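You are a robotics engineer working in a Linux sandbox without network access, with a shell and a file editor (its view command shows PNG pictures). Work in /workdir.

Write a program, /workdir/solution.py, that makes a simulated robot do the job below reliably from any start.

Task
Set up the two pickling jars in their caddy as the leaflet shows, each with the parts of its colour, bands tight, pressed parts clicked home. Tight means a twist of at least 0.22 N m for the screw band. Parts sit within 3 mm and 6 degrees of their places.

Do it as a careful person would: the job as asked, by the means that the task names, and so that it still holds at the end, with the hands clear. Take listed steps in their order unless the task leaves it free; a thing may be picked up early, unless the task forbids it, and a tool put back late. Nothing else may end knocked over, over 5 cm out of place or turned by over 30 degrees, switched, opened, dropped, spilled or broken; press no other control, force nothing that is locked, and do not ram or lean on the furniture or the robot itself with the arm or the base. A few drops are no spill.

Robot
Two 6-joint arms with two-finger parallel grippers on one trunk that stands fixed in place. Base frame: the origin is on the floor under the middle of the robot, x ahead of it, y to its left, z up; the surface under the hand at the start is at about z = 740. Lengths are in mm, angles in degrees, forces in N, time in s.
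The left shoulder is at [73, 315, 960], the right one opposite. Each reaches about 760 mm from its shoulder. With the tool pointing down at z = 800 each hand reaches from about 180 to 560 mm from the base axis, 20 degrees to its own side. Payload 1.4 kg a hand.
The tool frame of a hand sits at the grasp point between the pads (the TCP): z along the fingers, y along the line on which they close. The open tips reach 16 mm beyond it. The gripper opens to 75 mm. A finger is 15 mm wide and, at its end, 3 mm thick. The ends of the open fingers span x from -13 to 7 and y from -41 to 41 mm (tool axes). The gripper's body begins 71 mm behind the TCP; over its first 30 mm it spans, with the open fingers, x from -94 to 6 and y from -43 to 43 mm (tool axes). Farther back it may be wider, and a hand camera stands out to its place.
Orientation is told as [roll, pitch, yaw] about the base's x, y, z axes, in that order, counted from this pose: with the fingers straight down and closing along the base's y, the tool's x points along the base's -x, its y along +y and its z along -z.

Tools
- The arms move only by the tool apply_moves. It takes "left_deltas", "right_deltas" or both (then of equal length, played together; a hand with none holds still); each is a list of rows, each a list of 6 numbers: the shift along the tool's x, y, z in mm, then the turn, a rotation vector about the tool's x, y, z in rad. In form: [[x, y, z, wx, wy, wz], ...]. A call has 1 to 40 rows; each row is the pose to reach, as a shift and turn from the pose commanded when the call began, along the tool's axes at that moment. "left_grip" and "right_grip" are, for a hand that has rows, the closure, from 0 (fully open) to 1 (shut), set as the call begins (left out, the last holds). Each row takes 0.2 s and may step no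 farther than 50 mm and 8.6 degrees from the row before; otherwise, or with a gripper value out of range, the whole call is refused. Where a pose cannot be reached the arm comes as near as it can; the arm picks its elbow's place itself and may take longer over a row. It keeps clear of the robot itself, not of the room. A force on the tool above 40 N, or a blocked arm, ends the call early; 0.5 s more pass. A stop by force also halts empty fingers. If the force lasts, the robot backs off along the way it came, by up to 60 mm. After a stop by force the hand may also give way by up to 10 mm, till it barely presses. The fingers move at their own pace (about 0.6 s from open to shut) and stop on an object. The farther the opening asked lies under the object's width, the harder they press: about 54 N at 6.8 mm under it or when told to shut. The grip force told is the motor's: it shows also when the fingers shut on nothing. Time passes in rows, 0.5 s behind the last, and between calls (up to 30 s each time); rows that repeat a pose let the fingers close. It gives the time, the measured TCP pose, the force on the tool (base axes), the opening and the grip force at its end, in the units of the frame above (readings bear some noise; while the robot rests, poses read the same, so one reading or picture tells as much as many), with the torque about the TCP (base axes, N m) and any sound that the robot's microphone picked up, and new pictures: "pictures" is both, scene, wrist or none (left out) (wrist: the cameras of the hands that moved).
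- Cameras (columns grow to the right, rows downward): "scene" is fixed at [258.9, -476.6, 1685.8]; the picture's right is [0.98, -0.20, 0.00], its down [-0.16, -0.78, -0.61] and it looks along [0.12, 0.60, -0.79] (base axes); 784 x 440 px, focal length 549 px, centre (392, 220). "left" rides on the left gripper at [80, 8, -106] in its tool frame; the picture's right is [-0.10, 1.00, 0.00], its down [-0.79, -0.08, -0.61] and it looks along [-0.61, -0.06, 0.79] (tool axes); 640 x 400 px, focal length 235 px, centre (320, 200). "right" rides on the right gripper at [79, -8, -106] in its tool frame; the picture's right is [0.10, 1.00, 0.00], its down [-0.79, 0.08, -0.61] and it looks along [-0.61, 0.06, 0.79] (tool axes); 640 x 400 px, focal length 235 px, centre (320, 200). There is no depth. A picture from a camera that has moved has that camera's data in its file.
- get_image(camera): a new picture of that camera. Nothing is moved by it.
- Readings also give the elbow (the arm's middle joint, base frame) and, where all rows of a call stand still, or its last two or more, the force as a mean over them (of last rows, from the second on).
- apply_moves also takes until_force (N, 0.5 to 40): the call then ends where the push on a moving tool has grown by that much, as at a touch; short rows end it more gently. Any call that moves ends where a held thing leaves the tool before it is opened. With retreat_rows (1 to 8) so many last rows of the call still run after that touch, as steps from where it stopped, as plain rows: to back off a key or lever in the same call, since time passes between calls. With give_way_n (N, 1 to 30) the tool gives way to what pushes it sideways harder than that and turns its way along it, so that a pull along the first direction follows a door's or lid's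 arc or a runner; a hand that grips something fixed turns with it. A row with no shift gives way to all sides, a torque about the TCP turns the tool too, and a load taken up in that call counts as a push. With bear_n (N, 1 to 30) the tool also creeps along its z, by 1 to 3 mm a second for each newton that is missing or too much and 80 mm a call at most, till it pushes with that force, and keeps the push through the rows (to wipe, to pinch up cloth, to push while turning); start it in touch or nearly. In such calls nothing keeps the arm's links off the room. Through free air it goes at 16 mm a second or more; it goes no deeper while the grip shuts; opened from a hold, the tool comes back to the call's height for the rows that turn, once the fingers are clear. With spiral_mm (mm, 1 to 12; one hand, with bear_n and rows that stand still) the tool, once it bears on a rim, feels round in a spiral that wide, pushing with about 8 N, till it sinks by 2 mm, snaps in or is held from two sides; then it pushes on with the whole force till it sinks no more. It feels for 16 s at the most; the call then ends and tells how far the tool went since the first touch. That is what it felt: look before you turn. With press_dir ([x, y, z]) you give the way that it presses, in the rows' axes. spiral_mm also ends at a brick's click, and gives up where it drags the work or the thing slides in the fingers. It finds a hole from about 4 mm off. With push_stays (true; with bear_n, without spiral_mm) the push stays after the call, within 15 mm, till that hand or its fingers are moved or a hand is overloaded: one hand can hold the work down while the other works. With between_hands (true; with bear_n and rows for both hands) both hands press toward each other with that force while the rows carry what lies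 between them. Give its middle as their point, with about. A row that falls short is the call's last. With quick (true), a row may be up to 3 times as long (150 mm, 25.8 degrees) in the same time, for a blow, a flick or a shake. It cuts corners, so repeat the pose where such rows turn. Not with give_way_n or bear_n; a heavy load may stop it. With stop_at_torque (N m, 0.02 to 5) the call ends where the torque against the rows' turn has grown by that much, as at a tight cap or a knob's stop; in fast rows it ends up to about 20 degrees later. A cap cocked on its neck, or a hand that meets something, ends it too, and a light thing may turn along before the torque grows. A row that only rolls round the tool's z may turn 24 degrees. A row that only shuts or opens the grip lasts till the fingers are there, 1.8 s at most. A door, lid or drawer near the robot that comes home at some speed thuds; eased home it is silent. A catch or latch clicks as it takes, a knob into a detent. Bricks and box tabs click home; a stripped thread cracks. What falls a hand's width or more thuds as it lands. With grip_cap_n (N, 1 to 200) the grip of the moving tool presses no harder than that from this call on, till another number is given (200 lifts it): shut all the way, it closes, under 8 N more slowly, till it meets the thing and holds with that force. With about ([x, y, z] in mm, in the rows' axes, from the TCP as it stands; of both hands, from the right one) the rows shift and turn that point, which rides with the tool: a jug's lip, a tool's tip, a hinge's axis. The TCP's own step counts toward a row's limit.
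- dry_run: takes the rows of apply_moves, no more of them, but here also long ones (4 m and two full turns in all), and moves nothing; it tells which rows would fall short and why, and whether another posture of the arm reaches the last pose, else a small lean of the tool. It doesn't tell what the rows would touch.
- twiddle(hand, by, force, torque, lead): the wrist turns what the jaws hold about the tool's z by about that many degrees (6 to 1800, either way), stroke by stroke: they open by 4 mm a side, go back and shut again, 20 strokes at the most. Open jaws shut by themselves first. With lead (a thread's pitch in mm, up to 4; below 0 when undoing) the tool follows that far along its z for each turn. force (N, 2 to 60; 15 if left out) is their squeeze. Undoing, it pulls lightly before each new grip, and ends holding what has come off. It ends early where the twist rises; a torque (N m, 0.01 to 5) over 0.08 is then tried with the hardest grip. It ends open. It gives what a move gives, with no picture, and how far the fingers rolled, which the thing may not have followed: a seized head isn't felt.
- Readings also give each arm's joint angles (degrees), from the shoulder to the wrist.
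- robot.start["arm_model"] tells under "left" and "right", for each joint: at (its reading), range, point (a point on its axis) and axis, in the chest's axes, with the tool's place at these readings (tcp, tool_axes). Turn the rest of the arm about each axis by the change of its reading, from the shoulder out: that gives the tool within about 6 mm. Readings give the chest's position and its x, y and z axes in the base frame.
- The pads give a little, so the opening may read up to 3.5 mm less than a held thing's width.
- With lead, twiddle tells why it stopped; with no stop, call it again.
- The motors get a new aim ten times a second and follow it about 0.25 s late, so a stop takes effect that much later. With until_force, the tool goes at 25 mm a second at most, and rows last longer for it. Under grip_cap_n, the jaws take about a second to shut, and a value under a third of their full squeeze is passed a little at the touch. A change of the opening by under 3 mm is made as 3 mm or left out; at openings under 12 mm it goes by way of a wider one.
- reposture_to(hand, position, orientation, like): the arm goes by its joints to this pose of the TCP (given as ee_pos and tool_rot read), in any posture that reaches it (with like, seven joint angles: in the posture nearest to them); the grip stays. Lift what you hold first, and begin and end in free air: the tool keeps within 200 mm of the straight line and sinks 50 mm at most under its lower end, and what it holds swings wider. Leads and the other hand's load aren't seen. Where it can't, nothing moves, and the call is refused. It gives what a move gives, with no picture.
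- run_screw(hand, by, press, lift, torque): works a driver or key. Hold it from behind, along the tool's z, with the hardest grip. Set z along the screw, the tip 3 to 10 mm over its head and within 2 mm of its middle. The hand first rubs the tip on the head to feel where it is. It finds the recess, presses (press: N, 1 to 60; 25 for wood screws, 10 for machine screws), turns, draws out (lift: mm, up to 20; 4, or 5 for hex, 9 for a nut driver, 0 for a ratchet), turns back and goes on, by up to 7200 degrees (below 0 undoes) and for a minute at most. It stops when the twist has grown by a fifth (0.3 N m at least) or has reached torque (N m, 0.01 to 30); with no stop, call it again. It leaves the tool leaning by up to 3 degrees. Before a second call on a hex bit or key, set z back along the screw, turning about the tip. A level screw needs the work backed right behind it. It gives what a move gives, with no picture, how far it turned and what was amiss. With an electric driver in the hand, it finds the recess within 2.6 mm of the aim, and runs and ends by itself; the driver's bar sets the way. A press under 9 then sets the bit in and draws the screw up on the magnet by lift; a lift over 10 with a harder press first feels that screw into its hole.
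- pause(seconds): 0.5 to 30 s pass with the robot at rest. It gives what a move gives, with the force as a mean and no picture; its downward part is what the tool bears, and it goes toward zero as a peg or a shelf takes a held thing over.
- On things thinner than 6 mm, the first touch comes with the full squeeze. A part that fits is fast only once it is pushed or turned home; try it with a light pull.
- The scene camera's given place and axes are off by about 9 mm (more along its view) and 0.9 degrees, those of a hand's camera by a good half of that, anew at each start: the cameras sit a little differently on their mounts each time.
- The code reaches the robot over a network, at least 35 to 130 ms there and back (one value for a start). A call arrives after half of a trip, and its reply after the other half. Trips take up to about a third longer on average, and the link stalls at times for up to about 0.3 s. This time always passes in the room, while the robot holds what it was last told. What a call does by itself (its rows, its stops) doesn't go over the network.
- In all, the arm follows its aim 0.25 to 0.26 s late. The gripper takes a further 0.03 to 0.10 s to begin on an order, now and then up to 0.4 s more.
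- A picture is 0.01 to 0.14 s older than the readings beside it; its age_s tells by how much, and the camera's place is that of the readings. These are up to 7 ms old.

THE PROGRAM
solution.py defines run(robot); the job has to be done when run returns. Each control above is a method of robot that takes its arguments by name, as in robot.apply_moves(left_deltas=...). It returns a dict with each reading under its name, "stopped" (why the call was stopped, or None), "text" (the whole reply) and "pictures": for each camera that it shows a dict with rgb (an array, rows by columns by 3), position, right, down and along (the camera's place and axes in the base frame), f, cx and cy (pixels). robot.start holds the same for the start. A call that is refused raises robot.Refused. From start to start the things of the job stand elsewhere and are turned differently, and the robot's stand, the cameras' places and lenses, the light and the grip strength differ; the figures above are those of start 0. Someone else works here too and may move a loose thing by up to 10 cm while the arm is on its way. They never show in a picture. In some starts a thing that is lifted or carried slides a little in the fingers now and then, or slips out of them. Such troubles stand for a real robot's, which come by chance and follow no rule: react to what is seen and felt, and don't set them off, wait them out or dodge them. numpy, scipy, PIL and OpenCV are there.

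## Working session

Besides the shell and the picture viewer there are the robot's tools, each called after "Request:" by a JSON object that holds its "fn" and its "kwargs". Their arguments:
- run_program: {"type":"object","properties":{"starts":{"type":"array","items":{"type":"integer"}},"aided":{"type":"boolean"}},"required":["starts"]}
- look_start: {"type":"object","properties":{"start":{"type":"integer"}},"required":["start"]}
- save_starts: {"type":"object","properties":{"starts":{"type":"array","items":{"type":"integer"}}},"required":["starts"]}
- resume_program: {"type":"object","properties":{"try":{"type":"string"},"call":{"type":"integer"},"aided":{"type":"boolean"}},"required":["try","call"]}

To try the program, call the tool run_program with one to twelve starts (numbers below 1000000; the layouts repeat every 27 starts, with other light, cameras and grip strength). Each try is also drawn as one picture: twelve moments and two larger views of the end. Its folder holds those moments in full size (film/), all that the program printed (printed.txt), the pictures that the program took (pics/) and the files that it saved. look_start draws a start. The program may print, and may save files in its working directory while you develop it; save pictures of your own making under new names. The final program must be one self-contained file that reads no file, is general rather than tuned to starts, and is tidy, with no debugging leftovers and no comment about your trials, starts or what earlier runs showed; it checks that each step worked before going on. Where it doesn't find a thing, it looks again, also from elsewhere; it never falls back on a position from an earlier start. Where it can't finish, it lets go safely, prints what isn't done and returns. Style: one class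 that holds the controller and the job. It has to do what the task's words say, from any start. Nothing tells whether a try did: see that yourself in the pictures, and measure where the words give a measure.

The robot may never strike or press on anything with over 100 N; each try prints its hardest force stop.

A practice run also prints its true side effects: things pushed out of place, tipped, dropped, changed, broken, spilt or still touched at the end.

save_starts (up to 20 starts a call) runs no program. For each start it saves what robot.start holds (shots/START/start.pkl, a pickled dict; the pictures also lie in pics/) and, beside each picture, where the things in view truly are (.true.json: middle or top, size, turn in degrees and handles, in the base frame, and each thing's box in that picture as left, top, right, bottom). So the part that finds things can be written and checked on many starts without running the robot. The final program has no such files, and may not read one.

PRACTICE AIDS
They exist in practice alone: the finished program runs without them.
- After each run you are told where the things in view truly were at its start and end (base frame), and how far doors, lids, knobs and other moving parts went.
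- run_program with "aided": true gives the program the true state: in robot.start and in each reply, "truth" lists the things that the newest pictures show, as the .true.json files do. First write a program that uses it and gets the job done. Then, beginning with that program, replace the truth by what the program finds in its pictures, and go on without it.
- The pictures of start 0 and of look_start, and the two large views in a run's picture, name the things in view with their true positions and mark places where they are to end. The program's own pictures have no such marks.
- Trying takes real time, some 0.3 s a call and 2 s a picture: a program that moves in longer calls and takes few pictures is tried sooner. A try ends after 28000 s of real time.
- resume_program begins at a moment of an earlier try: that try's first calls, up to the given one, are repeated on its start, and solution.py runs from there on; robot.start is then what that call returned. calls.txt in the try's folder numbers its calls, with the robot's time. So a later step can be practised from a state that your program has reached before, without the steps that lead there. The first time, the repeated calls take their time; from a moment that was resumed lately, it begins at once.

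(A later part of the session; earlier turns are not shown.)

```bash
cd /workdir; cat src/e_model.py
```

```text
# ---------------------------------------------------------------- the job

SIDES = ("left", "right")
COLOURS = ("purple", "orange")
STACK = ("jar", "weight", "lid", "band", "grommet", "airlock", "bell", "cap")
PICKLES = {"purple": "cabbage", "orange": "carrot"}
PLAIN = {"caddy": "brown", "weight": "white", "bell": "white", "band": "metal",
         "tamper": "wood", "holder": "wood", "block": "wood"}
MAP = np.stack(np.meshgrid(np.arange(100, 1200, 10.0), np.arange(-1000, 1000, 10.0), TABLE, indexing="ij"), -1)[:, :, 0]


# How a part is held: its width, the lowest height of the fingertips, the squeeze, its weight, and the best lean
# of the fingers with its leeway, in degrees. Where it goes: on what and how high; how far above that place it
# meets the mouth, and how far above it the part is let go or comes to rest under the given push.
PARTS = {kind: Record(**dict(zip("width floor squeeze weight lean leeway on height depth rest push".split(), row)))
         for kind, row in {
    "jar": (50, 88, 200, 3.8, -10, 25, "caddy", 10, 24, 0, 2),
    "weight": (13.6, 15, 30, 0.4, -20, 10, "jar", 73.3, 29, 1.5, 0),
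    "lid": (23.8, 9, 40, 0, -10, 25, "jar", 97, 5, 0, 6),
    "band": (58, 2.5, 40, 0, -5, 20, "jar", 92.3, 12, 6.2, 4),
    "grommet": (22, 9.5, 6, 0, -10, 20, "lid", 10.5, 7.5, 0.5, 5),
    "airlock": (33, 30, 30, 0, -10, 20, "grommet", 2.5, 14.5, 5, 0),
    "bell": (22, 24, 15, 0, -10, 25, "airlock", 26, 34, 11.5, 0),
    "cap": (39, 2.5, 30, 0, -10, 20, "airlock", 49, 11, 1, 4),
    "tamper": (22, 83, 30, 0.2, -20, 25, "caddy", 10, 24, 0, 2)}.items()}
CLICKING = ("grommet", "airlock", "cap")
TIGHT = 0.4
RELAY = 5
INNER_VIEWS = [(280, 300, 950, -25, 3), (300, 110, 950, -5, 0), (450, 120, 980, -35, -20), (440, 310, 980, -5, -15)]
OUTER_VIEWS = [(470, 500, 980, 10, -18), (300, 500, 950, 35, 0)]


def ancestors(thing):
    return [thing] + ancestors(thing.parent) if hasattr(thing, "kind") else []


def title(thing):
    return f"{thing.jar} {thing.kind}" if thing.jar else thing.kind


def pad_height(thing, pitch):
    """How high above a part's foot the pads take it."""
    return PARTS[thing.kind].floor + 7 * (abs(np.cos(pitch)) + abs(np.sin(pitch)))


def standing(yaw=0.0):
    return frame(R=spin(2, yaw))


def lying(kind, yaw):
    """A round part on its side, its middle above the origin and its top toward yaw."""
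    form = SHAPES[kind]
    return frame(form.radius * UP, spin(2, yaw) @ spin(1, np.pi / 2)) @ frame(-form.middle)


def stances(kind):
    turns = SHAPES[kind].turns
    if kind == "airlock":
        return [lying(kind, yaw) for yaw in np.radians(np.arange(0, 360, 15))]
    return [standing(yaw) for yaw in (np.radians(np.arange(0, 360 / turns, 7.5)) if turns else [0])]


class Mishap(Exception):
    """A move did not go as planned."""


class Pickler:
    """The controller and the job."""

    def __init__(self, robot):
        self.robot = robot
        self.covariance = np.zeros((0, 0))
        self.nodes, self.chance = [], np.random.default_rng(0)
        self.arms = [self.new_arm(side, robot.start) for side in SIDES]
        self.things = [self.new_thing(kind, colour) for kind in STACK for colour in COLOURS]
        self.caddy, self.tamper, self.holder = (self.new_thing(kind) for kind in ("caddy", "tamper", "holder"))
        self.things += [self.caddy, self.tamper, self.holder, self.new_thing("block"), self.new_thing("block")]
        self.attach(self.tamper, self.holder, frame(HOLDER_FLOOR * UP), doubt((0.7, 0.7, 0.3), (1.5, 1.5, 0)))
        self.tamper.known = False
        self.leaflet, self.active = None, self.arms[0]
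        self.table = np.zeros(MAP.shape[:2], bool)
        self.table_edges = np.zeros((0, 3))

    # ------------------------------------------------------------ the model and its filter

    def new_slot(self, covariance):
        size = len(self.covariance)
        self.covariance = np.pad(self.covariance, (0, len(covariance)))
        self.covariance[size:, size:] = covariance
        return slice(size, size + len(covariance))

    def new_node(self, parent, local, covariance, **rest):
        slot = self.new_slot(covariance)
        self.nodes.append(Record(parent=parent, local=local, slot=slot, loose=np.zeros((6, 6)), **rest))
        return self.nodes[-1]

    def new_thing(self, kind, colour=None):
        shade = PICKLES[colour] if kind == "jar" else PLAIN.get(kind, colour)
        return self.new_node(None, frame(), np.zeros((6, 6)), kind=kind, jar=colour, shade=shade, form=SHAPES[kind],
                             known=False, sought=False, seen=None, misses=0, fast=False, done=False, faces=np.zeros(4))

    def new_arm(self, side, start):
        geometry = arm_geometry(start["arm_model"][side], np.round(start["chest position"]))
        foot = geometry.points[0]
        base = self.new_node(None, frame(foot), doubt((15, 6, 6), (0.4, 0.8, 0.01)))
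        arm = Record(side=side, geometry=geometry, base=base, errors=np.zeros(JOINT_DOUBT.shape), held=None,
                     slot=self.new_slot(np.diag(JOINT_DOUBT.ravel() ** 2)), slack=np.zeros(6), load=np.zeros(3),
                     outward=np.sign(foot[1]), opening=start[side + "_gripper_width"], bias=np.zeros(6), out=False,
                     green=np.array([0.0, -0.18, 4.7]))
        arm.q = arm.command = self.joints_read(arm, start)
        arm.present = arm.q, arm.slack
        picture = start["pictures"][side]
        axes = Rotation.from_matrix(np.c_[picture["right"], picture["down"], picture["along"]]).as_matrix()
        mount = inverse(tool_at(geometry, arm.q)) @ frame(picture["position"], axes)
        arm.camera = self.new_node(arm, mount, doubt(5, 0.5))
        arm.fingers = self.new_node(arm, frame(), np.zeros((6, 6)), kind="fingers", form=SHAPES["fingers"], shade="dark")
        return arm

    @staticmethod
    def joints_read(arm, reply):
        """The joint readings, sharpened by the finer reading of the tool's position."""
        q = arm.geometry.sign * (np.radians(reply[arm.side + "_joint angles"])[JOINTS] - REST)
        poses = links(arm.geometry, q)
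        rates = np.cross(joint_axes(poses), poses[6, :3, 3] - poses[:6, :3, 3])
        return q + rates @ np.linalg.solve(rates.T @ rates + 2e4 * np.eye(3), reply[arm.side + "_ee_pos"] - poses[6, :3, 3])

    def locate(self, node):
        """A node's pose in the base frame, and how the filter's state moves it. An arm stands for its tool."""
        if node is None:
            return np.eye(4), np.zeros((6, len(self.covariance)))
        if hasattr(node, "geometry"):
            T, rates = self.locate(node.base)
            terms = error_terms(node.geometry, node.q, node.load, node.slack)
            poses = T @ frame(-node.geometry.points[0]) @ links(node.geometry, node.q + (terms * node.errors).sum(0))
            axes = joint_axes(poses)
            screws = np.c_[np.cross(poses[:6, :3, 3], axes), axes].T
            rates[:, node.slot] = (screws[:, None] * terms).reshape(6, -1)
            return poses[6], rates
        T, rates = self.locate(node.parent)
        T = T @ node.local
        rates[:, node.slot] = adjoint(T)
        return T, rates

    def pose(self, node):
        if node is None or hasattr(node, "geometry"):
            return self.locate(node)[0]
        return self.pose(node.parent) @ node.local

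    def relative(self, origin, node):
        (A, origin_rates), (B, rates) = self.locate(origin), self.locate(node)
        return inverse(A) @ B, adjoint(inverse(B)) @ (rates - origin_rates)

    def attach(self, thing, parent, local, covariance, loose=np.zeros((6, 6))):
        """Starts a thing's estimate anew, at a pose in its parent's frame; loose is how it may shift unnoticed."""
        thing.parent, thing.local, thing.loose, thing.known, thing.misses = parent, local, loose, True, 0
        self.covariance[thing.slot], self.covariance[:, thing.slot] = 0, 0
        self.covariance[thing.slot, thing.slot] = covariance

    def put_on_table(self, thing, pose, shift, turn):
        axes = np.kron(np.eye(2), pose[:3, :3])
        turns = bool(thing.form.turns or pose[2, 2] < 0.7)
        self.attach(thing, None, pose, axes.T @ doubt((shift, shift, 0.1), (0.1, 0.1, turn * turns)) @ axes,
                    axes.T @ doubt((3, 3, 0), (0, 0, turns * min(200 / thing.form.radius, 8))) @ axes)

    def assume(self, arm, q, slack):
        """Takes a new posture; the drift of the joints fades with the way gone."""
        keep = np.exp(-abs(q - arm.q).sum() / np.radians(25) - 0.03)
        drift = np.arange(6, 12) + arm.slot.start
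        arm.q, arm.slack = q, slack
        arm.errors[1] *= keep
        self.covariance[drift] *= keep
        self.covariance[:, drift] *= keep
        self.covariance[drift, drift] += (1 - keep ** 2) * JOINT_DOUBT[1] ** 2

    def correct(self, origin, node, fitted):
        """The iterated update of the filter by a pose that was fitted to a picture."""
        H, b, total = fitted.H, fitted.b, np.zeros(len(self.covariance))
        for _ in range(3):
            A, rates = self.relative(origin, node)
            gain = self.covariance @ rates.T @ np.linalg.inv(np.eye(6) + H @ rates @ self.covariance @ rates.T)
            change = gain @ (b - H @ (pose_to_step(inverse(fitted.A) @ A) - rates @ total)) - total
            total += change
            steps = step_to_pose(np.array([change[other.slot] for other in self.nodes]))
            for other, step in zip(self.nodes, steps):
                other.local = other.local @ step
            for arm in self.arms:
                arm.errors += change[arm.slot].reshape(JOINT_DOUBT.shape)
            if abs(change).max() < 0.5:
                break
        self.covariance -= gain @ H @ rates @ self.covariance
        self.covariance = (self.covariance + self.covariance.T) / 2

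    # ------------------------------------------------------------ seeing

    def new_view(self, arm, picture):
        view = Record(arm=arm, q=arm.q, slack=arm.slack, opening=arm.opening, rgb=picture["rgb"], f=picture["f"],
                      centre=np.array([picture["cx"], picture["cy"]]) - 0.5, mask=np.zeros(picture["rgb"].shape[:2], bool))
        view.mask = gripper_mask(view, inverse(arm.camera.local), view.opening)
        arm.green = develop(view, arm.green)
        return view

    def recall(self, view):
        """Puts the arm of the model where it stood for a picture, and gives the camera's pose."""
        if view.arm.q is not view.q:
            self.assume(view.arm, view.q, view.slack)
        return self.pose(view.arm.camera)

    def visible(self, view, thing, points, A):
        """Which points of a thing neither the gripper nor any known thing hides."""
        P = apply(A, points)
        if thing.kind == "fingers":
            return in_sight(view, P, False) & (points[:, 2] > -45)
        at_tool = apply(view.arm.camera.local, P)
        between = (abs(at_tool[:, 1]) < view.opening / 2 + 1) & (length(at_tool) < 60)
        seen = in_sight(view, P, ~between)
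        camera = self.pose(view.arm.camera)
        for other in self.things:
            if other.known and seen.any():
                B = inverse(A) if other is thing else inverse(self.pose(other)) @ camera
                seen[seen] = ~hidden(other.form, apply(B, P[seen]), B[:3, 3])
        return seen

    def observe(self, view, thing, start=None, thorough=False):
        """Fits a thing to a picture and learns from it. True if it's there, False if not, None if out of sight."""
        expected, rates = self.relative(view.arm.camera, thing)
        spread, loose = rates @ self.covariance @ rates.T, thing.loose * (4 if thorough else 1)
        start = expected if start is None else start
        trials = [(start, spread, False), (start, spread, True)] + [(start, spread + loose, True)] * bool(loose.any())
        if thorough:
            steps = self.chance.multivariate_normal(np.zeros(6), spread + loose, 16, check_valid="ignore")
            trials += [(A, spread + loose, True) for A in start @ step_to_pose(steps)]
        best = None
        for A, covariance, coarse in trials:
            fitted = fit(view, thing.form, thing.shade, A, expected, covariance,
                         lambda points, A: self.visible(view, thing, points, A), coarse)
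            if fitted and (not best or fitted.merit > best.merit + 0.03 and (fitted.count > 40 or covariance is spread)):
                best = fitted
            if best and best.merit > 0.45 + 0.1 * thorough:
                break
        thing.fitted = best
        if not best or best.merit < (0.4 if thing.kind == "fingers" else 0):
            return False if best else None
        if misfit(best, expected, spread) > 25:
            self.covariance[thing.slot, thing.slot] += loose
        self.correct(view.arm.camera, thing, best)
        if thing.kind == "jar":
            self.read_label(view, thing)
        return True

    def observe_all(self, view):
        """Fits the things that appear large enough, the largest first, and notes which were seen."""
        camera = self.recall(view)
        for thing in self.things:
            thing.seen, thing.size = None, thing.form.bound * view.f / length(self.pose(thing)[:3, 3] - camera[:3, 3])
        for thing in sorted(self.things, key=lambda thing: -thing.size):
            if thing.known and thing.size > 7 and not (thing.done and thing.kind in ("weight", "bell")):
                thing.seen = self.observe(view, thing)

    def read_label(self, view, jar):
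        """Gathers for each face of a jar how surely it shows the label, a band lighter than the strips beside it."""
        A = self.relative(view.arm.camera, jar)[0]
        spots = LABEL + np.array([[[x, 0, z] for x in np.linspace(-16, 16, 13)] for z in (-16, -8, 8, 16)])
        for face in range(4):
            eye = inverse(A @ standing(face * np.pi / 2))[:3, 3] - LABEL
            points = spots @ spin(2, face * np.pi / 2).T
            seen = self.visible(view, jar, points.reshape(-1, 3), A).reshape(4, -1).all(0)
            if -eye[1] > 0.3 * length(eye) and seen.sum() > 3:
                light = np.log(sample(view.rgb, project(view, apply(A, points[:, seen])))[..., 1:] + 4).mean(-1)
                contrast = min(np.median(light[1] - light[0]), np.median(light[2] - light[3]))
                jar.faces[face] = np.clip(jar.faces[face] + np.clip(contrast / 0.15 - 1.3, -1, 1) * seen.mean(), -4, 4)

    def face_label(self, jar):
        """Turns a jar's frame to its likeliest label, and tells whether that is sure."""
        best = jar.faces.argmax()
        turn = adjoint(standing(best * np.pi / 2))
        jar.local, jar.faces = jar.local @ standing(best * np.pi / 2), np.roll(jar.faces, -best)
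        jar.loose = turn.T @ jar.loose @ turn
        self.covariance[jar.slot] = turn.T @ self.covariance[jar.slot]
        self.covariance[:, jar.slot] = self.covariance[:, jar.slot] @ turn
        return jar.faces[0] - jar.faces[1:].max() > 1.4

    def covered(self, view, camera, leaflet_too):
        """The pixels taken by the gripper, by known things and, if asked, by the leaflet."""
        image = np.zeros(view.mask.shape, np.uint8)
        for thing in self.things:
            if thing.known:
                image |= silhouette(view, patches(thing.form.hull), inverse(camera) @ self.pose(thing))
        if leaflet_too and self.leaflet is not None:
            image |= silhouette(view, [(np.vstack([LEAFLET, LEAFLET * [1, 1, 0]]), 1)], inverse(camera) @ self.leaflet)
        return grown(image, 2) | view.mask

    def find_caddy(self, views):
        """Finds the caddy in pictures of cameras that may still be far off, and sets those right by it."""
        caddy, found = self.caddy, []
        for view in views:
            found += sightings(view, self.recall(view), caddy.form, caddy.shade, stances("caddy"), view.mask)
        found = sorted((s for s in found if s.overlap > 0.65), key=lambda s: -s.overlap * s.shown ** 2)
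        for s in found:
            s.pose = inverse(s.camera) @ s.pose
        for s in found:
            pose = self.recall(s.view) @ s.pose
            ways = [s.pose, s.pose @ standing(np.pi)]
            if not caddy.known:
                votes = [sum(sample(tint(s.view, colour), project(s.view, apply(A, np.array(list(product(
                    x + np.arange(-20, 21, 5), TAG_Y + np.arange(-20, 21, 4), [34])))))[None]).mean()
                    * (colour == "purple") for colour, x in POCKETS.items()) for A in ways]
                if max(votes) > 25:
                    start = ways[np.argmax(votes)]
                    pose = self.recall(s.view) @ start
                    self.put_on_table(caddy, frame([*pose[:2, 3], TABLE], spin(2, heading(pose[:3, 0]))), 40, 10)
                    caddy.known = bool(self.observe(s.view, caddy, start))
            elif length(pose[:2, 3] - caddy.local[:2, 3]) < 90:
                self.observe(s.view, caddy, ways[int(pose[:3, 0] @ caddy.local[:3, 0] < 0)])

    def map_table(self, views):
        """Marks where the table was seen, and takes the outline of that."""
        for view in views:
            P = apply(inverse(self.recall(view)), MAP)
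            green = sample(tint(view, "table"), project(view, P)) > 200
            self.table |= green & in_sight(view, P) & (length(P) < 1000)
        solid_part = cv2.morphologyEx(np.uint8(self.table), cv2.MORPH_OPEN, np.ones((5, 5), np.uint8))
        _, labels, boxes, _ = cv2.connectedComponentsWithStats(solid_part)
        if len(boxes) > 1:
            cells = np.float32(MAP[labels == 1 + boxes[1:, 4].argmax()][:, :2])
            box = cv2.boxPoints(cv2.minAreaRect(cells)).astype(float)
            middles = (box + np.roll(box, 1, axis=0)) / 2
            normals = (middles - box.mean(0)) / length(middles - box.mean(0))[:, None]
            self.table_edges = np.c_[normals, (normals * middles).sum(1)]

    def on_table(self, points):
        """How far points lie inside the table's outline."""
        return (self.table_edges[:, 2] - points[..., :2] @ self.table_edges[:, :2].T).min(-1)

    def find_leaflet(self, views):
        """Searches the pose at which the leaflet's margin is white, with no white just beyond it."""
        across, up = LEAFLET[0] - LEAFLET[1], LEAFLET[2] - LEAFLET[1]

        def border(inset):
            u, v = np.array([(a, b) for a, b in product(np.linspace(0, 1, 9), np.linspace(0, 1, 5))
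                             if a in (0, 1) or b == 0]).T[:, :, None]
            return (LEAFLET[1] + u * across + v * up
                    + inset * ((1 - 2 * u) * across / length(across) + (1 - 2 * v) * up / length(up)))

        cameras = [inverse(self.recall(view)) for view in views]
        best, spans = np.array([750, self.pose(self.caddy)[1, 3], 0]), np.array([300, 360, 1.2])
        for count, gap in ((25, 30), (9, 14), (9, 8), (9, 5)):
            grid = best + spans * np.array(list(product(np.linspace(-1, 1, count), repeat=3)))
            poses = frame(np.c_[grid[:, :2], np.full(len(grid), TABLE)], spin(2, grid[:, 2]))
            score = np.zeros(len(grid))
            for sign in (1, -1):
                points = apply(poses, border(sign * gap)).astype(np.float32)
                for view, camera in zip(views, cameras):
                    P = apply(camera.astype(np.float32), points)
                    score += sign * (in_sight(view, P) * (sample(tint(view, "white"), project(view, P)) - 100)).sum(1)
            best, spans = grid[score.argmax()], spans * 3 / (count - 1)
        self.leaflet = poses[score.argmax()]

    def find(self, wanted, views):
        """Looks for things on the table; each goes to the spot at which most pictures show its shape."""
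        groups = {(thing.kind, thing.shade): [] for thing in wanted}
        for view in views:
            camera = self.recall(view)
            covers = [self.covered(view, camera, leaflet_too) for leaflet_too in (False, True)]
            for (kind, shade), found in groups.items():
                form = SHAPES["stand" if kind == "holder" and self.tamper.parent is self.holder else kind]
                found += sightings(view, camera, form, shade, stances(kind), covers[shade in ("white", "metal", "wood")])
        choices = []
        for key, found in groups.items():
            for s in found:
                s.spot = apply(s.pose, SHAPES[key[0]].middle[None])[0]
                s.worth = (s.overlap - 0.3) ** 2 * s.shown * min(s.area / 200, 1)
            choices += [(s.overlap > 0.6, sum(t.worth for t in found if length(t.spot - s.spot) < 15) + s.worth, key, s)
                        for s in found if (s.overlap > 0.6 or key[0] == "airlock") and self.on_table(s.spot) > 0]
        for *_, key, s in sorted(choices, key=lambda choice: choice[:2], reverse=True):
            thing = next((t for t in wanted if not t.known and (t.kind, t.shade) == key), None)
            room = self.room(np.vstack([s.spot, apply(s.pose, corners(SHAPES[key[0]]))]), [t for t in self.things if t.known])
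            if thing and room[0] > 6 and room.min() > -4:
                self.recall(s.view)
                before, thing.faces = thing.local if thing.local[2, 3] else s.pose, np.zeros(4)
                if thing is self.caddy and s.pose[:3, 0] @ before[:3, 0] < 0:
                    s.pose = s.pose @ standing(np.pi)
                self.put_on_table(thing, s.pose, 5, 8)
                if self.observe(s.view, thing, inverse(s.camera) @ s.pose):
                    self.mark(thing, True)
                else:
                    thing.known, thing.local = False, before

    def room(self, points, things):
        """The distance of points from the nearest of these things."""
        result = np.full(points.shape[:-1], 1e3)
        for thing in things:
            result = np.minimum(result, distance(thing.form, apply(inverse(self.pose(thing)), points)))
        return result

    def missing(self):
        return [thing for thing in self.things if not thing.known and thing.parent is None]

    def mark(self, thing, known):
        """Notes a thing as found or as lost, with all that sits on it."""
        for other in self.things:
            if thing in ancestors(other):
                other.known, other.sought = known, False

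    def follow_changes(self, view):
        """Gives up the places of things that a picture doesn't show there, and looks for all that is missing."""
        camera = self.recall(view)
        for thing in self.things:
            if thing.seen:
                thing.misses = 0
            elif thing.seen is False and thing.parent is None and thing.fitted.count > 30:
                place = (silhouette(view, thing.form.tinted, inverse(camera) @ thing.local) > 0) & ~view.mask
                bare = place.sum() > 40 and tint(view, "table")[place].mean() > 150
                thing.misses += 3 if bare else thing.size > 25 and thing.fitted.coloured < 0.4
                self.mark(thing, thing.misses < 3)
        if self.missing():
            self.find(self.missing(), [view])

    def make_sense(self, views):
        """Builds the model from the pictures of the survey."""
        for view in views:
            self.observe(view, view.arm.fingers, thorough=True)
        for view in views:
            view.mask = gripper_mask(view, inverse(view.arm.camera.local), view.opening)
        self.find_caddy(views)
        if not self.caddy.known:
            return
        self.map_table(views)
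        self.find_leaflet(views)
        for coloured in (False, False, True, True):
            wanted = [thing for thing in self.missing() if coloured or thing.shade not in COLOURS]
            if wanted:
                self.find(wanted, views)
                for view in views:
                    self.observe_all(view)
        self.table[:] = False
        self.map_table(views)
        self.find_leaflet(views)
```

```bash
cd /workdir; cat src/f_move.py src/g_plan.py
```

```text
    # ------------------------------------------------------------ moving

    def take(self, reply):
        """Takes in the readings of a reply."""
        for arm in self.arms:
            q = self.joints_read(arm, reply)
            if abs(q - arm.q).max() > 0.002 or arm is self.active:
                self.assume(arm, q, np.clip(arm.slack + (q - arm.q) / np.radians(0.2), -1, 1))
            arm.present, arm.opening = (arm.q, arm.slack), reply[arm.side + "_gripper_width"]
            arm.force = np.array(reply.get(arm.side + "_mean force", reply[arm.side + "_ft_force"]))
            arm.moment = np.array(reply[arm.side + "_moment"])

    def return_to_present(self):
        """Puts the arms of the model back, after earlier pictures were recalled."""
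        for arm in self.arms:
            self.assume(arm, *arm.present)

    def send(self, arm, commands, opening=None, **options):
        """Plays rows of joint commands, in as many calls as they need; gives the last reply."""
        self.active, commands = arm, subdivided(arm.geometry, arm.command, commands)
        if opening is not None:
            options[arm.side + "_grip"] = 1 - opening / OPEN
        for first in range(0, len(commands), 40):
            part = commands[first:first + 40]
            rows = pose_to_step(inverse(tool_at(arm.geometry, arm.command)) @ tool_at(arm.geometry, part))
            reply = self.robot.apply_moves(**{arm.side + "_deltas": rows.tolist()}, **options)
            self.take(reply)
            arm.command = part[-1]
            if reply["stopped"] or "out of reach" in reply["text"]:
                arm.command, arm.bias = arm.q, np.zeros(6)
                if reply["stopped"] and "stop_at_torque" in options:
                    break
                raise Mishap(reply["stopped"] or "the arm can't get there")
        return reply

    def true_links(self, arm, q):
        errors = (error_terms(arm.geometry, q, arm.load, arm.slack) * arm.errors).sum(-2)
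        return self.pose(arm.base) @ frame(-arm.geometry.points[0]) @ links(arm.geometry, q + errors)

    def joints_to(self, arm, T):
        """The joint readings at which the tool truly stands at T."""
        q = true = joints_for(arm.geometry, frame(arm.geometry.points[0]) @ inverse(self.pose(arm.base)) @ T)
        for _ in range(2):
            q = true - (error_terms(arm.geometry, q, arm.load, arm.slack) * arm.errors).sum(-2)
        return q

    def yielding(self, arm, force, point=None, twist=0.0):
        """How far the command has to lead the joints for the tool to exert a force and a twist about the vertical."""
        poses = self.true_links(arm, arm.q)
        point = poses[6, :3, 3] if point is None else point
        return (torques(poses, point, force) + np.multiply.outer(twist, joint_axes(poses)[:, 2])) / STIFFNESS

    def follow(self, arm, postures, speed, **options):
        """Moves through free air along postures, with the command ahead by what friction and load hold back."""
        path = np.vstack([arm.q, paced(arm.geometry, [arm.q, *postures], speed)])
        lead, commands, run = arm.command - arm.q, [], np.zeros(6)
        for step, q in zip(np.diff(path, axis=0), path[1:]):
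            run = np.where(run * step > 0, run, 0) + step
            steady = arm.bias + FRICTION * np.sign(step) - self.yielding(arm, arm.load)
            lead = lead + (steady - lead) * np.minimum(abs(step) / (2 * FRICTION), 1)
            commands.append(q + lead)
        reply = self.send(arm, commands, **options)
        arm.bias = arm.bias + 0.4 * (abs(run) > 4 * FRICTION) * np.clip(path[-1] - arm.q, -0.02, 0.02)
        return reply

    def glide(self, arm, goal, speed=12, **options):
        """Moves the tool along a straight line."""
        start = self.pose(arm)
        step, shares = pose_to_step(inverse(start) @ goal), np.linspace(0, 1, 7)[1:, None]
        postures = self.joints_to(arm, start @ step_to_pose(shares * step))
        if joint_margin(arm.geometry, postures).min() < min(joint_margin(arm.geometry, arm.q), 0) - 0.01:
            raise Mishap("a pose is out of reach")
        return self.follow(arm, postures, speed, **options)

    def settle(self, arm, goal, sideways, upward, tries=4):
        """Repeats a short move until the held thing's foot, or else the pads, are within these tolerances."""
        point = np.r_[arm.held.local[:3, 3] if arm.held else PAD, 1]
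        for _ in range(tries):
            tool = self.pose(arm)
            miss, turn = (tool - goal) @ point, pose_to_step(inverse(tool) @ goal)[3:]
            if length(miss[:2]) < sideways and abs(miss[2]) < upward and length(turn) < 0.025:
                break
            self.glide(arm, goal)

    def grip(self, arm, opening, force=200):
        """Sets the fingers and waits for them."""
        self.send(arm, [arm.command], opening, grip_cap_n=force)
        for _ in range(4):
            before = arm.opening
            self.send(arm, [arm.command] * 2)
            if abs(arm.opening - before) < 0.5:
                break

    def look(self, arm):
        """Takes a picture with a hand's camera and brings the model up to date."""
        view = self.new_view(arm, self.robot.get_image(camera=arm.side)["pictures"][arm.side])
        if arm.opening > OPEN - 1:
            self.observe(view, arm.fingers)
        self.observe_all(view)
        if sum(thing.size * (1 if thing.seen else -1) for thing in self.things if thing.seen is not None) < 0:
            drift = np.arange(6, 12) + arm.slot.start
            self.covariance[drift, drift] += (8 * JOINT_DOUBT[1]) ** 2
            self.observe_all(view)
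        self.follow_changes(view)
        return view

    def clearance(self, arm, q, balls, ignored=(), touched=(), alone=False):
        """The least gap between the arm and its surroundings, for each posture.

        The fingers alone may come near the things in touched, where None stands for the table.
        """
        poses = self.true_links(arm, q)
        P = np.concatenate([apply(poses[..., 6, :, :], balls[:, :3]), arm_balls(poses)], axis=-2)
        radii = np.r_[balls[:, 3], ARM_RADII]
        fingers = np.arange(len(radii)) < 2 * len(FINGER_BALLS)
        gaps = [P[..., 2] - TABLE + 100 * (fingers & (None in touched))]
        gaps += [edge[2] + (100 if abs(edge[1]) > 0.7 else 0) - P[..., :2] @ edge[:2]
                 for edge in self.table_edges if edge[0] > -0.7]
        if self.leaflet is not None:
            x, y, z = np.moveaxis(apply(inverse(self.leaflet), P), -1, 0)
            gaps.append(np.max([0.52 * z - 0.85 * x, abs(y) - LEAFLET[0, 1], z - LEAFLET[2, 2], -x], axis=0) - 8)
        other = self.true_links(self.other(arm), self.other(arm).q)
        centres = np.vstack([apply(other[6], np.array([[-15, 0, -30], [-44, 0, -100], [60, 0, -115]])), arm_balls(other)])
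        gaps += [length(P - centre) - radius for centre, radius in zip(centres, (70, 75, 60, 60, 50, 50)) if not alone]
        gap = np.min(gaps, axis=0)
        for thing in self.things:
            if thing not in ignored and thing is not arm.held:
                T = self.pose(thing)
                near = length(P - apply(T, thing.form.middle[None])) < thing.form.bound + radii + 35
                near &= ~(fingers & (thing in touched))
                if near.any():
                    gap[near] = np.minimum(gap[near], distance(thing.form, apply(inverse(T), P[near])))
        return np.minimum((gap - radii).min(-1), trunk_gap(arm.geometry, q, balls))

    def other(self, arm):
        return self.arms[arm is self.arms[0]]

    def route(self, arm, goal):
        """The shortest clear path to a posture, by way of raised and drawn back postures at both ends."""
        balls = hand_balls(arm.opening)
        if arm.held:
            balls = np.vstack([balls, np.pad(apply(arm.held.local, corners(arm.held.form)), ((0, 0), (0, 1)))])
        ends = np.array([arm.q, goal])
        tools, gaps = self.true_links(arm, ends)[:, 6], self.clearance(arm, ends, balls)
        tips = tools[:, :3, 3]

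        def spare(start, end):
            q = np.linspace(start, end, int(abs(end - start).sum() / 0.04) + 3)
            away = length(self.true_links(arm, q)[:, None, 6, :3, 3] - tips)
            return (self.clearance(arm, q, balls) - np.minimum((gaps - 2 + 0.2 * away).min(1), 22)).min()

        vias = []
        for end, tool in zip(ends, tools):
            inward = (arm.geometry.points[0] - tool[:3, 3]) * [1, 1, 0]
            inward /= length(inward)
            across = np.cross(inward, UP)
            shifts = list(product(range(0, 241, 30), range(0, 241, 40), (0, -0.25)))
            postures = self.joints_to(arm, np.array([
                frame(tool[:3, 3] + up * UP + back * inward, Rotation.from_rotvec(lean * across).as_matrix() @ tool[:3, :3])
                for up, back, lean in shifts]))
            postures[0] = end
            vias.append([Record(q=q, cost=up + 0.8 * back - 300 * lean, end=end, spare=None)
                         for q, (up, back, lean) in zip(postures, shifts)
                         if joint_margin(arm.geometry, q) > 0.05 or up == back == lean == 0])
        tested = 0
        for a, b in sorted(product(*vias), key=lambda pair: pair[0].cost + pair[1].cost + 60 * length(pair[0].q - pair[1].q)):
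            for via in (a, b):
                via.spare = spare(via.end, via.q) if via.spare is None else via.spare
            if min(a.spare, b.spare) > 0:
                if spare(a.q, b.q) > 0:
                    return [a.q, b.q, goal]
                tested += 1
                if tested > 1500:
                    break
        raise Mishap("no clear path")

    def travel(self, arm, goal):
        """Takes the tool to a pose along a clear path, once the other arm is out of the way."""
        if self.other(arm).out:
            self.park(self.other(arm))
        arm.out = True
        self.follow(arm, self.route(arm, self.joints_to(arm, goal)), 25 if arm.held else 40)

    def park(self, arm):
        goal = hand_pose((235, 400 * arm.outward, 985), 0.5 * arm.outward, 0.0)
        self.follow(arm, self.route(arm, self.joints_to(arm, goal)), 40)
        arm.out = False

    # ------------------------------------------------------------ planning

    def grasps(self, thing, pose, kinds, spare, support, leeway):
        """For each arm and each kind of grasp of a part at a pose: its cost, and the tool's best pose for it."""
        part = PARTS[thing.kind]
        yaws = np.radians(np.arange(0, 360, 360 if thing.form.turns else 15 if pose[2, 2] > 0.7 else 180))
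        tools = pose @ standing(yaws[:, None]) @ kinds
        balls = hand_balls(min(part.width + spare, OPEN))
        rise = part.depth - part.rest + 15 if support else 35
        cost = np.full((2,) + tools.shape[:2], np.inf)
        for arm, row in zip(self.arms, cost):
            q = self.joints_to(arm, np.array([tools, raised(tools, rise / 2), raised(tools, rise)]))
            margin = np.degrees(joint_margin(arm.geometry, q).min(0))
            fits = (margin > 6) & (tools[..., 2, 2] < 0.1)
            if fits.any():
                gap = self.clearance(arm, q[:, fits], balls, [thing], [None] + ancestors(support), alone=True).min(0)
                lean = np.degrees(np.arctan2(tools[fits][:, 2, 0], -tools[fits][:, 2, 2]))
                row[fits] = np.where(gap > 3, ramp(gap, 20, 0) ** 2 * 8 + ramp(margin[fits], 25, 0) ** 2 * 3
                                     + ((lean - part.lean) / leeway) ** 2 + (q[0, fits, 5] / 1.6) ** 2
                                     + (q[0, fits, 4] / 0.6) ** 2, np.inf)
        if thing.kind == "band" and support:
            cost += sum(np.minimum(np.roll(cost, step, axis=1), 20) for step in (-2, -1, 1, 2)) / 8
        return Record(cost=cost.min(1).ravel(), tools=tools[cost.argmin(1), np.arange(len(kinds))].reshape(-1, 4, 4))

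    def free_spots(self, thing):
        """Poses on the table, well apart, at which a part could be set down."""
        cells = MAP[::2, ::2].reshape(-1, 3)
        cells = cells[(self.on_table(cells) > 55) & (cells[:, 0] > 230) & (cells[:, 0] < 560) & (abs(cells[:, 1]) < 560)]
        room = self.room(cells + 8 * UP, [t for t in self.things if t is not thing]) - thing.form.bound
        spots = []
        for cell, free in sorted(zip(cells, room), key=lambda pair: -min(pair[1], 45) + abs(pair[0][0] - 380) / 20):
            if free > 12 - thing.form.height / 4 and all(length(cell - spot) > 70 for spot in spots):
                spots.append(cell)
        yaws = heading(self.pose(self.caddy)[:3, 0]) + np.radians(np.arange(0, 360, 30))
        stands = lying(thing.kind, yaws) if thing.kind == "airlock" else standing(yaws[:12 if thing.form.turns else 1])
        return [frame(spot) @ stand for spot in spots for stand in stands]

    def plan(self, thing, away=False):
        """The next leg of a part's way: to its seat, or to a spot on the table, for a new grasp or to put it away."""
        part, pose, (support, seat) = PARTS[thing.kind], self.pose(thing), self.seat_of(thing)
        sideways = pose[2, 2] < 0.7 or thing.kind == "airlock" and thing.parent is not support
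        pitches = np.radians(np.arange(-130, 131, 5) if sideways else np.arange(-45, 21, 5))
        yaws = np.radians(np.arange(0, 360, 15 if thing.form.turns else 360))
        fresh = hand_pose(pad_height(thing, pitches)[:, None] * UP, yaws[:, None], pitches).reshape(-1, 4, 4)
        leeway = 45 if sideways else part.leeway

        def options(kinds, spots):
            return [self.grasps(thing, self.pose(support) @ seat, kinds, 10, support, leeway)] + [
                self.grasps(thing, spot, kinds, 16, None, leeway) for spot in spots]

        if thing.parent in self.arms:
            kinds = inverse(thing.local)[None]
            kinds = kinds if thing.form.turns else standing(np.pi / 2 - heading(kinds[0, :3, 1])) @ kinds
            start = Record(cost=np.array([0 if arm.held is thing else np.inf for arm in self.arms]), tools=[pose] * 2)
        else:
            kinds, start = fresh, self.grasps(thing, pose, fresh, 16, thing.parent, leeway)
        ends, spots, rest = options(kinds, []), [], [0]
        if away:
            spots = self.free_spots(thing)
            ends, rest = options(kinds, spots), [np.inf] + [0] * len(spots)
        elif (start.cost + ends[0].cost).min() > RELAY + 2 and not self.seated(thing):
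            spots = self.free_spots(thing)
            ends = options(kinds, spots)
            costs = np.array([end.cost for end in (ends if kinds is fresh else options(fresh, spots))])
            legs = np.array([(costs + row).min(1) for row in costs]) + RELAY
            rest = np.minimum(legs[0], (legs[1:] + legs[0, 1:, None]).min(0, initial=np.inf))
            rest[0] = 0
        total = np.array([start.cost + end.cost + more for end, more in zip(ends, rest)])
        index, way = np.unravel_index(total.argmin(), total.shape)
        if np.isinf(total[index, way]):
            raise Mishap("there is no way to take it there")
        return Record(arm=self.arms[2 * way // total.shape[1]], grasp=inverse(pose) @ start.tools[way],
                      spot=spots[index - 1] if index else None, tool=ends[index].tools[way], cost=total[index, way])

    def inspect(self, point, eyes, appeal=None):
        """Takes a picture of a point, from a place that appeals and is apart from the earlier ones in eyes."""
        choices = []
        for arm in self.arms:
            yaws, pitches, ranges = np.array(list(product(range(-75, 76, 25), range(-45, 16, 15), (230, 300, 400)))).T
            R = spin(2, heading(point - arm.geometry.points[0]) + np.radians(yaws)) @ spin(1, np.radians(pitches)) @ DOWN
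            places = point - ranges[:, None] * (R @ [-0.3, 0, 0.95])
            tools = frame(places, R) @ frame(-arm.camera.local[:3, 3])
            q = self.joints_to(arm, tools)
            fits = (joint_margin(arm.geometry, q) > 0.15) & (self.clearance(arm, q, hand_balls(OPEN), alone=True) > 40)
            choices += [(min([200, *(length(eye - other) for other in eyes)]) / 150 - far / 400 + 0.2 * (arm is self.active)
                         + (appeal(eye) if appeal else 2 * (eye - point)[2] / far), arm, tool, eye)
                        for tool, eye, far in zip(tools[fits], places[fits], ranges[fits])]
        if choices:
            _, arm, tool, eye = max(choices, key=lambda choice: choice[0])
            eyes.append(eye)
            self.travel(arm, tool)
            self.look(arm)
```

```bash
cd /workdir; cat src/h_work.py src/i_job.py
```

```text
    # ------------------------------------------------------------ taking

    def hold(self, arm, thing):
        """Makes a thing ride with the tool in the model, with its axis midway between the pads."""
        local, rates = self.relative(arm, thing)
        rows = rates @ self.covariance
        self.covariance[thing.slot], self.covariance[:, thing.slot] = rows, rows.T
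        to_thing = adjoint(inverse(local) @ frame(PAD))
        self.covariance[thing.slot, thing.slot] = rows @ rates.T + to_thing @ doubt((0.4, 2, 0.4), (2, 1, 1)) @ to_thing.T
        thing.parent, thing.local, arm.held = arm, local, thing
        thing.loose = to_thing @ doubt((3, 0, 3), (0, 5, 0)) @ to_thing.T
        sideways = local[1, :3]
        points = np.array([[0, 0, PARTS[thing.kind].floor + z] for z in (-10, 25)])
        rates = np.c_[[sideways] * 2, np.cross(points, sideways)] / 0.25
        self.correct(arm, thing, Record(A=local, H=rates.T @ rates, b=-rates.T @ apply(local, points)[:, 1] / 0.25))

    def sight(self, arm, thing):
        """Takes a picture that has to show a thing where it is expected."""
        self.look(arm)
        if not thing.seen:
            self.covariance[thing.slot, thing.slot] += 4 * thing.loose
            self.look(arm)
        if not thing.seen:
            self.mark(thing, thing.known and thing.parent is not None)
            raise Mishap("it isn't seen where it was")

    def close_on(self, arm, thing, grasp):
        """Brings the pads to their place on a part, and shuts them."""
        part = PARTS[thing.kind]
        self.settle(arm, self.pose(thing) @ grasp, 1.0, 0.9)
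        self.grip(arm, 0, part.squeeze)
        if not -8 < arm.opening - part.width < 3:
            raise Mishap("the fingers missed it")
        self.hold(arm, thing)

    def pick(self, arm, thing, grasp):
        """Comes down on a part from above and grips it."""
        planned, opening = self.pose(thing) @ grasp, min(PARTS[thing.kind].width + 16, OPEN)
        self.send(arm, [arm.command] * 2, opening)
        self.travel(arm, raised(planned, 35))
        self.sight(arm, thing)
        tool = self.pose(thing) @ grasp
        q = self.joints_to(arm, raised(tool, np.array([0, 15, 30])))
        gap = self.clearance(arm, q, hand_balls(opening), [thing], [None] + ancestors(thing.parent)).min()
        if gap < 1 or length(pose_to_step(inverse(planned) @ tool) / [15, 15, 15, 0.3, 0.3, 0.3]) > 1:
            raise Mishap("things stand otherwise than planned")
        self.settle(arm, raised(tool, 30), 3, 10)
        self.glide(arm, raised(tool, 4))
        self.sight(arm, thing)
        self.close_on(arm, thing, grasp)

    def lift(self, arm, rise):
        arm.load = -PARTS[arm.held.kind].weight * UP
        self.glide(arm, raised(self.pose(arm), rise))
        self.sight(arm, arm.held)

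    # ------------------------------------------------------------ placing

    def seat_of(self, thing):
        """The thing that a part belongs on, and its pose there."""
        part = PARTS[thing.kind]
        support = next(t for t in self.things if t.kind == part.on and (t is self.caddy or t.jar == thing.jar))
        return support, frame((POCKETS[thing.jar] if thing.kind == "jar" else 0, 0, part.height))

    def offset(self, thing):
        """A part's pose, counted from its seat."""
        support, seat = self.seat_of(thing)
        return inverse(self.pose(support) @ seat) @ self.pose(thing)

    def seated(self, thing):
        """Whether a part is in its seat, though perhaps not yet pressed or screwed home."""
        T, part = self.offset(thing), PARTS[thing.kind]
        highest = 2.8 + part.rest * (thing.kind == "band" and not thing.fast or thing.parent in self.arms)
        return (length(apply(T, thing.form.middle[None])[0, :2]) < 2.8 and -4 < T[2, 3] < highest
                and T[2, 2] > np.cos(0.1) and not (thing.form.turns and T[0, 0] < np.cos(0.1)))

    def aim(self, arm, seat, planned):
        """The tool's pose that brings the held thing to a seat; a round thing is turned as planned."""
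        local = arm.held.local
        if not arm.held.form.turns:
            R = (inverse(seat) @ planned @ local)[:3, :3]
            seat = seat @ standing(np.arctan2(R[1, 0] - R[0, 1], R[0, 0] + R[1, 1]))
        return seat @ inverse(local)

    def pushing(self, arm, force, twist=0.0):
        """The command that presses the held thing down where it is."""
        middle = apply(self.pose(arm.held), arm.held.form.middle[None])[0]
        return arm.q + arm.bias + self.yielding(arm, -force * UP, middle, twist)

    def relax(self, arm):
        """Takes the command back to where the arm is, so that it presses on nothing."""
        self.send(arm, np.linspace(arm.command, arm.q + arm.bias, 4)[1:])

    def bear(self, arm, force):
        """Lets the held thing sink under a light push."""
        goal = self.pushing(arm, force)
        self.send(arm, [*np.linspace(arm.command, goal, 4)[1:], goal, goal])
        self.relax(arm)

    def let_go(self, arm, spare):
        thing, arm.load = arm.held, np.zeros(3)
        arm.held = None
        self.grip(arm, min(PARTS[thing.kind].width + spare, OPEN))

    def set_down(self, arm, spot, planned):
        """Sets the held part on a free spot of the table."""
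        thing = arm.held
        self.travel(arm, raised(self.aim(arm, spot, planned), 25))
        self.sight(arm, thing)
        self.settle(arm, raised(self.aim(arm, spot, planned), 6), 3, 3)
        self.settle(arm, raised(self.aim(arm, spot, planned), -0.5), 3, 1.5, 2)
        self.bear(arm, 1)
        pose = frame((self.pose(thing) - spot)[:3, 3] * [1, 1, 0]) @ spot
        self.let_go(arm, 16)
        self.put_on_table(thing, pose, 2, 5)
        self.glide(arm, raised(self.pose(arm), 35))
        self.sight(arm, thing)

    def insert(self, arm, planned):
        """Lines the held part up over the mouth of its seat and lowers it in."""
        thing, part = arm.held, PARTS[arm.held.kind]
        support, seat = self.seat_of(thing)

        def over(height):
            return self.aim(arm, self.pose(support) @ seat @ frame(height * UP), planned)

        def line_up(height):
            for _ in range(4):
                self.settle(arm, over(height), 0.7, 1.5)
                self.sight(arm, thing)
                if length(self.offset(thing)[:2, 3]) < 0.9:
                    break

        def sink(height):
            self.glide(arm, over(height), 5)
            for force in (3, 6):
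                if self.offset(thing)[2, 3] > height + 3:
                    self.bear(arm, force)
            return self.offset(thing)[2, 3] < height + 3

        self.travel(arm, over(part.depth + 18))
        self.sight(arm, thing)
        if not support.known or length(self.offset(thing)[:2, 3]) > 15:
            raise Mishap("its seat isn't where it was")
        for _ in range(4):
            self.settle(arm, over(part.depth + 9), 2, 4)
            line_up(part.depth + 3.5)
            steps = np.linspace(max(part.depth - 8, part.rest), part.rest, 1 + int(part.depth - part.rest) // 10)
            if all(sink(height) for height in steps):
                if part.push:
                    self.bear(arm, part.push)
                else:
                    line_up(part.rest)
                return
        raise Mishap("it doesn't go in")

    def leave(self, arm):
        """Lets go of a part in its seat, and looks how it sits."""
        thing, part = arm.held, PARTS[arm.held.kind]
        (support, seat), T = self.seat_of(thing), self.offset(thing)
        height = T[2, 3] if thing.kind == "band" and not thing.fast else 0
        self.let_go(arm, 10)
        self.attach(thing, support, seat @ frame([*np.clip(T[:2, 3], -1, 1), height], spin(2, heading(T[:3, 0]))),
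                    doubt((1, 1, 1.5), (1.5, 1.5, 2 * bool(thing.form.turns))), doubt((3, 3, 5), (5, 5, 0)))
        self.glide(arm, raised(self.pose(arm), max(thing.form.height - part.floor, 0) + 10))
        self.sight(arm, thing)

    def pin(self, thing):
        """Takes into the model that a part which is home has only a little play."""
        support, seat = self.seat_of(thing)
        play = 2.0 if thing.kind in ("weight", "bell") else 0.5
        H = np.linalg.inv(doubt((play, play, 0.3), (0.4, 0.4, 1.5 if thing.form.turns else 1e3)))
        home = seat if thing.form.turns else seat @ standing(heading(self.offset(thing)[:3, 0]))
        self.correct(support, thing, Record(A=home, H=H, b=np.zeros(6)))
        thing.loose, thing.done = np.zeros((6, 6)), True
        for jar in ancestors(support):
            self.covariance[jar.slot, jar.slot] += doubt((0.4, 0.4, 0), (0, 0, 0.8)) * (jar.kind == "jar")

    # ------------------------------------------------------------ fastening

    def press(self, arm):
        """Presses on the held part, harder each time, until it clicks."""
        self.grip(arm, 0, 45)
        for force in (12, 17, 22, 26, 30):
            ramp_up = np.linspace(arm.q + arm.bias, self.pushing(arm, force), 6)
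            if "snap" in self.send(arm, [*ramp_up[1:], *ramp_up[[-1, -1]], *ramp_up[-2::-2], ramp_up[0]]).get("heard", ""):
                arm.held.fast = True
                break
        self.relax(arm)

    def swing(self, arm, band, sense):
        """The postures of a turn about a band's axis, as far as the way is clear."""
        support, seat = self.seat_of(band)
        axis = self.pose(support) @ seat
        tools = axis @ standing(sense * np.radians(np.arange(2.5, 101, 2.5))) @ inverse(axis) @ self.pose(arm)
        q = self.joints_to(arm, tools)
        gap = self.clearance(arm, q, hand_balls(OPEN), [band], ancestors(support))
        spare = np.min([joint_margin(arm.geometry, q) - 0.08, (gap - 6) / 200, 0.8 - abs(q[:, 4]), 1.8 - abs(q[:, 5])], axis=0)
        return q[np.logical_and.accumulate((spare > 0) | (np.diff(spare, append=-9) > 0.001) & (gap > 2))]

    def tight(self, arm):
        """Twists the held band with a bounded torque, and tells whether it stands up to that."""
        for turn in range(10):
            goal = self.pushing(arm, 3, -TIGHT - 0.2)
            self.send(arm, [(arm.command + goal) / 2, goal, goal, goal])
            twist = arm.moment[2]
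            if twist > TIGHT or turn > 2 and twist < 0.15:
                break
        self.relax(arm)
        return twist > TIGHT

    def tighten(self, arm):
        """Screws the held band down, stroke by stroke."""
        band = arm.held
        support, seat = self.seat_of(band)
        for _ in range(20):
            q = self.swing(arm, band, -1)
            if len(q) > 2:
                lead = self.pushing(arm, 3) - arm.q + FRICTION * np.clip(np.diff(q, axis=0, prepend=[arm.q]) / 0.004, -1, 1)
                self.send(arm, np.linspace(arm.command, arm.q + lead[0], 3)[1:])
                if self.send(arm, q + lead, stop_at_torque=0.15)["stopped"] or arm.moment[2] > 0.15:
                    band.fast = self.tight(arm)
                    if band.fast:
                        return
                    continue
                self.relax(arm)
            grasp, height = inverse(band.local), self.offset(band)[2, 3]
            self.let_go(arm, OPEN)
            self.attach(band, support, seat @ frame(height * UP), doubt((0.4, 0.4, 1.5), (1, 1, 0)), doubt((2, 2, 3), 2))
            q = self.swing(arm, band, 1)
            if len(q) < 6:
                raise Mishap("there is no room to turn it")
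            self.follow(arm, q[::-4][::-1], 20)
            self.sight(arm, band)
            tool = inverse(self.pose(band)) @ self.pose(arm)
            pitch = np.arctan2(grasp[2, 0], -grasp[2, 2])
            self.close_on(arm, band, hand_pose(pad_height(band, pitch) * UP, heading(tool[:3, 1]) - np.pi / 2, pitch))
        raise Mishap("it doesn't get tight")

    # ------------------------------------------------------------ the steps

    def peek(self, arm, x, y, z, yaw, pitch):
        """A picture from a pose that is given for the left arm and mirrored for the right one."""
        self.travel(arm, hand_pose((x, y * arm.outward, z), np.radians(yaw) * arm.outward, np.radians(pitch)))
        return self.new_view(arm, self.robot.get_image(camera=arm.side)["pictures"][arm.side])

    def survey(self):
        """Looks over the table with both hands and builds the model."""
        for arm in self.arms:
            self.park(arm)
        views = []
        for shift in (0, 45):
            views += [self.peek(arm, x, y + shift, z + shift / 2, *rest) for arm in self.arms for x, y, z, *rest in INNER_VIEWS]
            self.map_table(views)
            self.return_to_present()
            for arm in self.arms[::-1]:
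                end = (arm.outward * MAP[self.on_table(MAP) > 0][:, 1]).max() if len(self.table_edges) else 0
                views += [self.peek(arm, x, np.clip(end - 130, 300, y) - shift, *rest) for x, y, *rest in OUTER_VIEWS]
            self.make_sense(views)
            self.return_to_present()
            if self.caddy.known:
                break
        return views

    def search(self, thing, everywhere):
        """Looks for a missing thing where it was last, and then, if asked, all over the table."""
        cells = MAP[20:51:30, 10::22].reshape(-1, 3)
        cells = sorted(cells[self.on_table(cells) > 0], key=lambda cell: -cell[1] * self.active.outward)
        last = [thing.local[:3, 3]] * 3 if thing.local[2, 3] else []
        eyes = []
        for point in last + cells * (everywhere or not last):
            if not thing.known:
                self.inspect(point, eyes)
        thing.sought = True

    def find_label(self, jar):
        """Looks at a jar's doubtful faces until it is clear which one bears the label."""
        def appeal(eye):
            way = apply(inverse(self.pose(jar)), eye[None])[0] - LABEL[2] * UP
            facing = spin(2, np.arange(4) * np.pi / 2) @ [0, -1, 0] @ way / length(way)
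            return 3 * (ramp(facing, 0.25, 0.55) * ramp(jar.faces, -1.5, 0)).sum()

        eyes = []
        while not self.face_label(jar) and len(eyes) < 3 and jar.known:
            self.inspect(self.pose(jar)[:3, 3] + LABEL[2] * UP, eyes, appeal)

    def advance(self, thing):
        """Takes a part one leg further on its way, and fastens it once it is in its seat."""
        part, arm = PARTS[thing.kind], thing.parent
        if arm not in self.arms:
            for lost in self.missing():
                if lost in ancestors(thing) + [self.caddy] or not lost.sought:
                    self.search(lost, lost in ancestors(thing) + [self.caddy])
            if thing.kind == "jar":
                self.find_label(thing)
            if not thing.known or not self.caddy.known:
                raise Mishap("it can't be found")
            seated = self.seated(thing)
            if seated and (thing.fast or thing.kind not in CLICKING + ("band",)):
                return self.pin(thing)
            leg, rise = self.plan(thing), part.depth - part.rest + 15 if thing.parent else 35
            arm = leg.arm
            self.pick(arm, thing, leg.grasp)
            if not seated:
                self.lift(arm, rise)
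        if not self.seated(thing):
            thing.fast = False
            if thing.kind == "jar":
                self.face_label(thing)
            leg = self.plan(thing)
            if leg.spot is not None:
                return self.set_down(arm, leg.spot, leg.tool)
            self.insert(arm, leg.tool)
        if thing.kind == "band":
            self.tighten(arm)
        elif thing.kind in CLICKING and self.offset(thing)[2, 3] < 3.5 and self.pose(arm)[2, 2] < -0.68:
            self.press(arm)
        self.leave(arm)

    def recover(self):
        """After a mishap: finds out what the hand holds, leaves it if it stands firm, and lifts the hand."""
        arm = self.active
        self.relax(arm)
        thing = arm.held
        if thing and arm.opening < PARTS[thing.kind].width - 9:
            below = self.pose(thing)[:3, 3] * [1, 1, 0] + TABLE * UP
            self.let_go(arm, OPEN)
            self.put_on_table(thing, frame(below), 5, 5)
            thing.known = thing.fast = False
        elif thing and self.seated(thing):
            return self.leave(arm)
        elif not thing:
            self.grip(arm, min(arm.opening + 16, OPEN))
        rises = np.arange(0, 41, 10.0)
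        reach = joint_margin(arm.geometry, self.joints_to(arm, raised(self.pose(arm), rises))) > 0.03
        self.glide(arm, raised(self.pose(arm), rises[reach].max(initial=0)))

    def persist(self, label, action, finished, attempts):
        """Repeats an action until it is finished, and recovers from each mishap on the way."""
        troubled = False
        for _ in range(attempts):
            try:
                if troubled:
                    troubled = False
                    self.recover()
                if finished():
                    break
                action()
            except (Mishap, self.robot.Refused) as mishap:
                print(f"{label}: {mishap}")
                troubled = True

    def put_away(self, arm):
        leg = self.plan(arm.held, away=True)
        self.set_down(arm, leg.spot, leg.tool)

    def install(self, thing):
        """Works on a part until it is home; one that won't get there is put down."""
        self.persist(title(thing), lambda: self.advance(thing), lambda: thing.done, 14)
        arm = self.active
        self.persist(title(thing), lambda: self.put_away(arm), lambda: not arm.held, 4)

    def steps(self):
        """The parts in the leaflet's order, those of the farther jar first."""
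        pockets = {colour: apply(self.pose(self.caddy), np.array([[x, 0, 0]]))[0] for colour, x in POCKETS.items()}
        for kind in STACK:
            pair = [thing for thing in self.things if thing.kind == kind]
            if kind in PLAIN:
                pair.sort(key=lambda thing: thing.local[1, 3])
                for thing, colour in zip(pair, sorted(COLOURS, key=lambda colour: pockets[colour][1])):
                    thing.jar = colour
            yield from sorted(pair, key=lambda thing: -pockets[thing.jar][0])
        yield self.tamper

    def work(self):
        self.persist("survey", self.survey, lambda: self.caddy.known, 3)
        stuck = set()
        for thing in self.steps() if self.caddy.known else ():
            if thing.jar not in stuck and not self.active.held:
                self.install(thing)
                stuck |= set() if thing.done else {thing.jar}
        self.persist("withdrawing", lambda: self.park(self.active), lambda: not self.active.out, 4)
        left = [title(thing) for thing in self.things if thing.kind in PARTS and not thing.done]
        print("Not done: " + ", ".join(left) if left else "Both jars are set up.")


def run(robot):
    Pickler(robot).work()
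```

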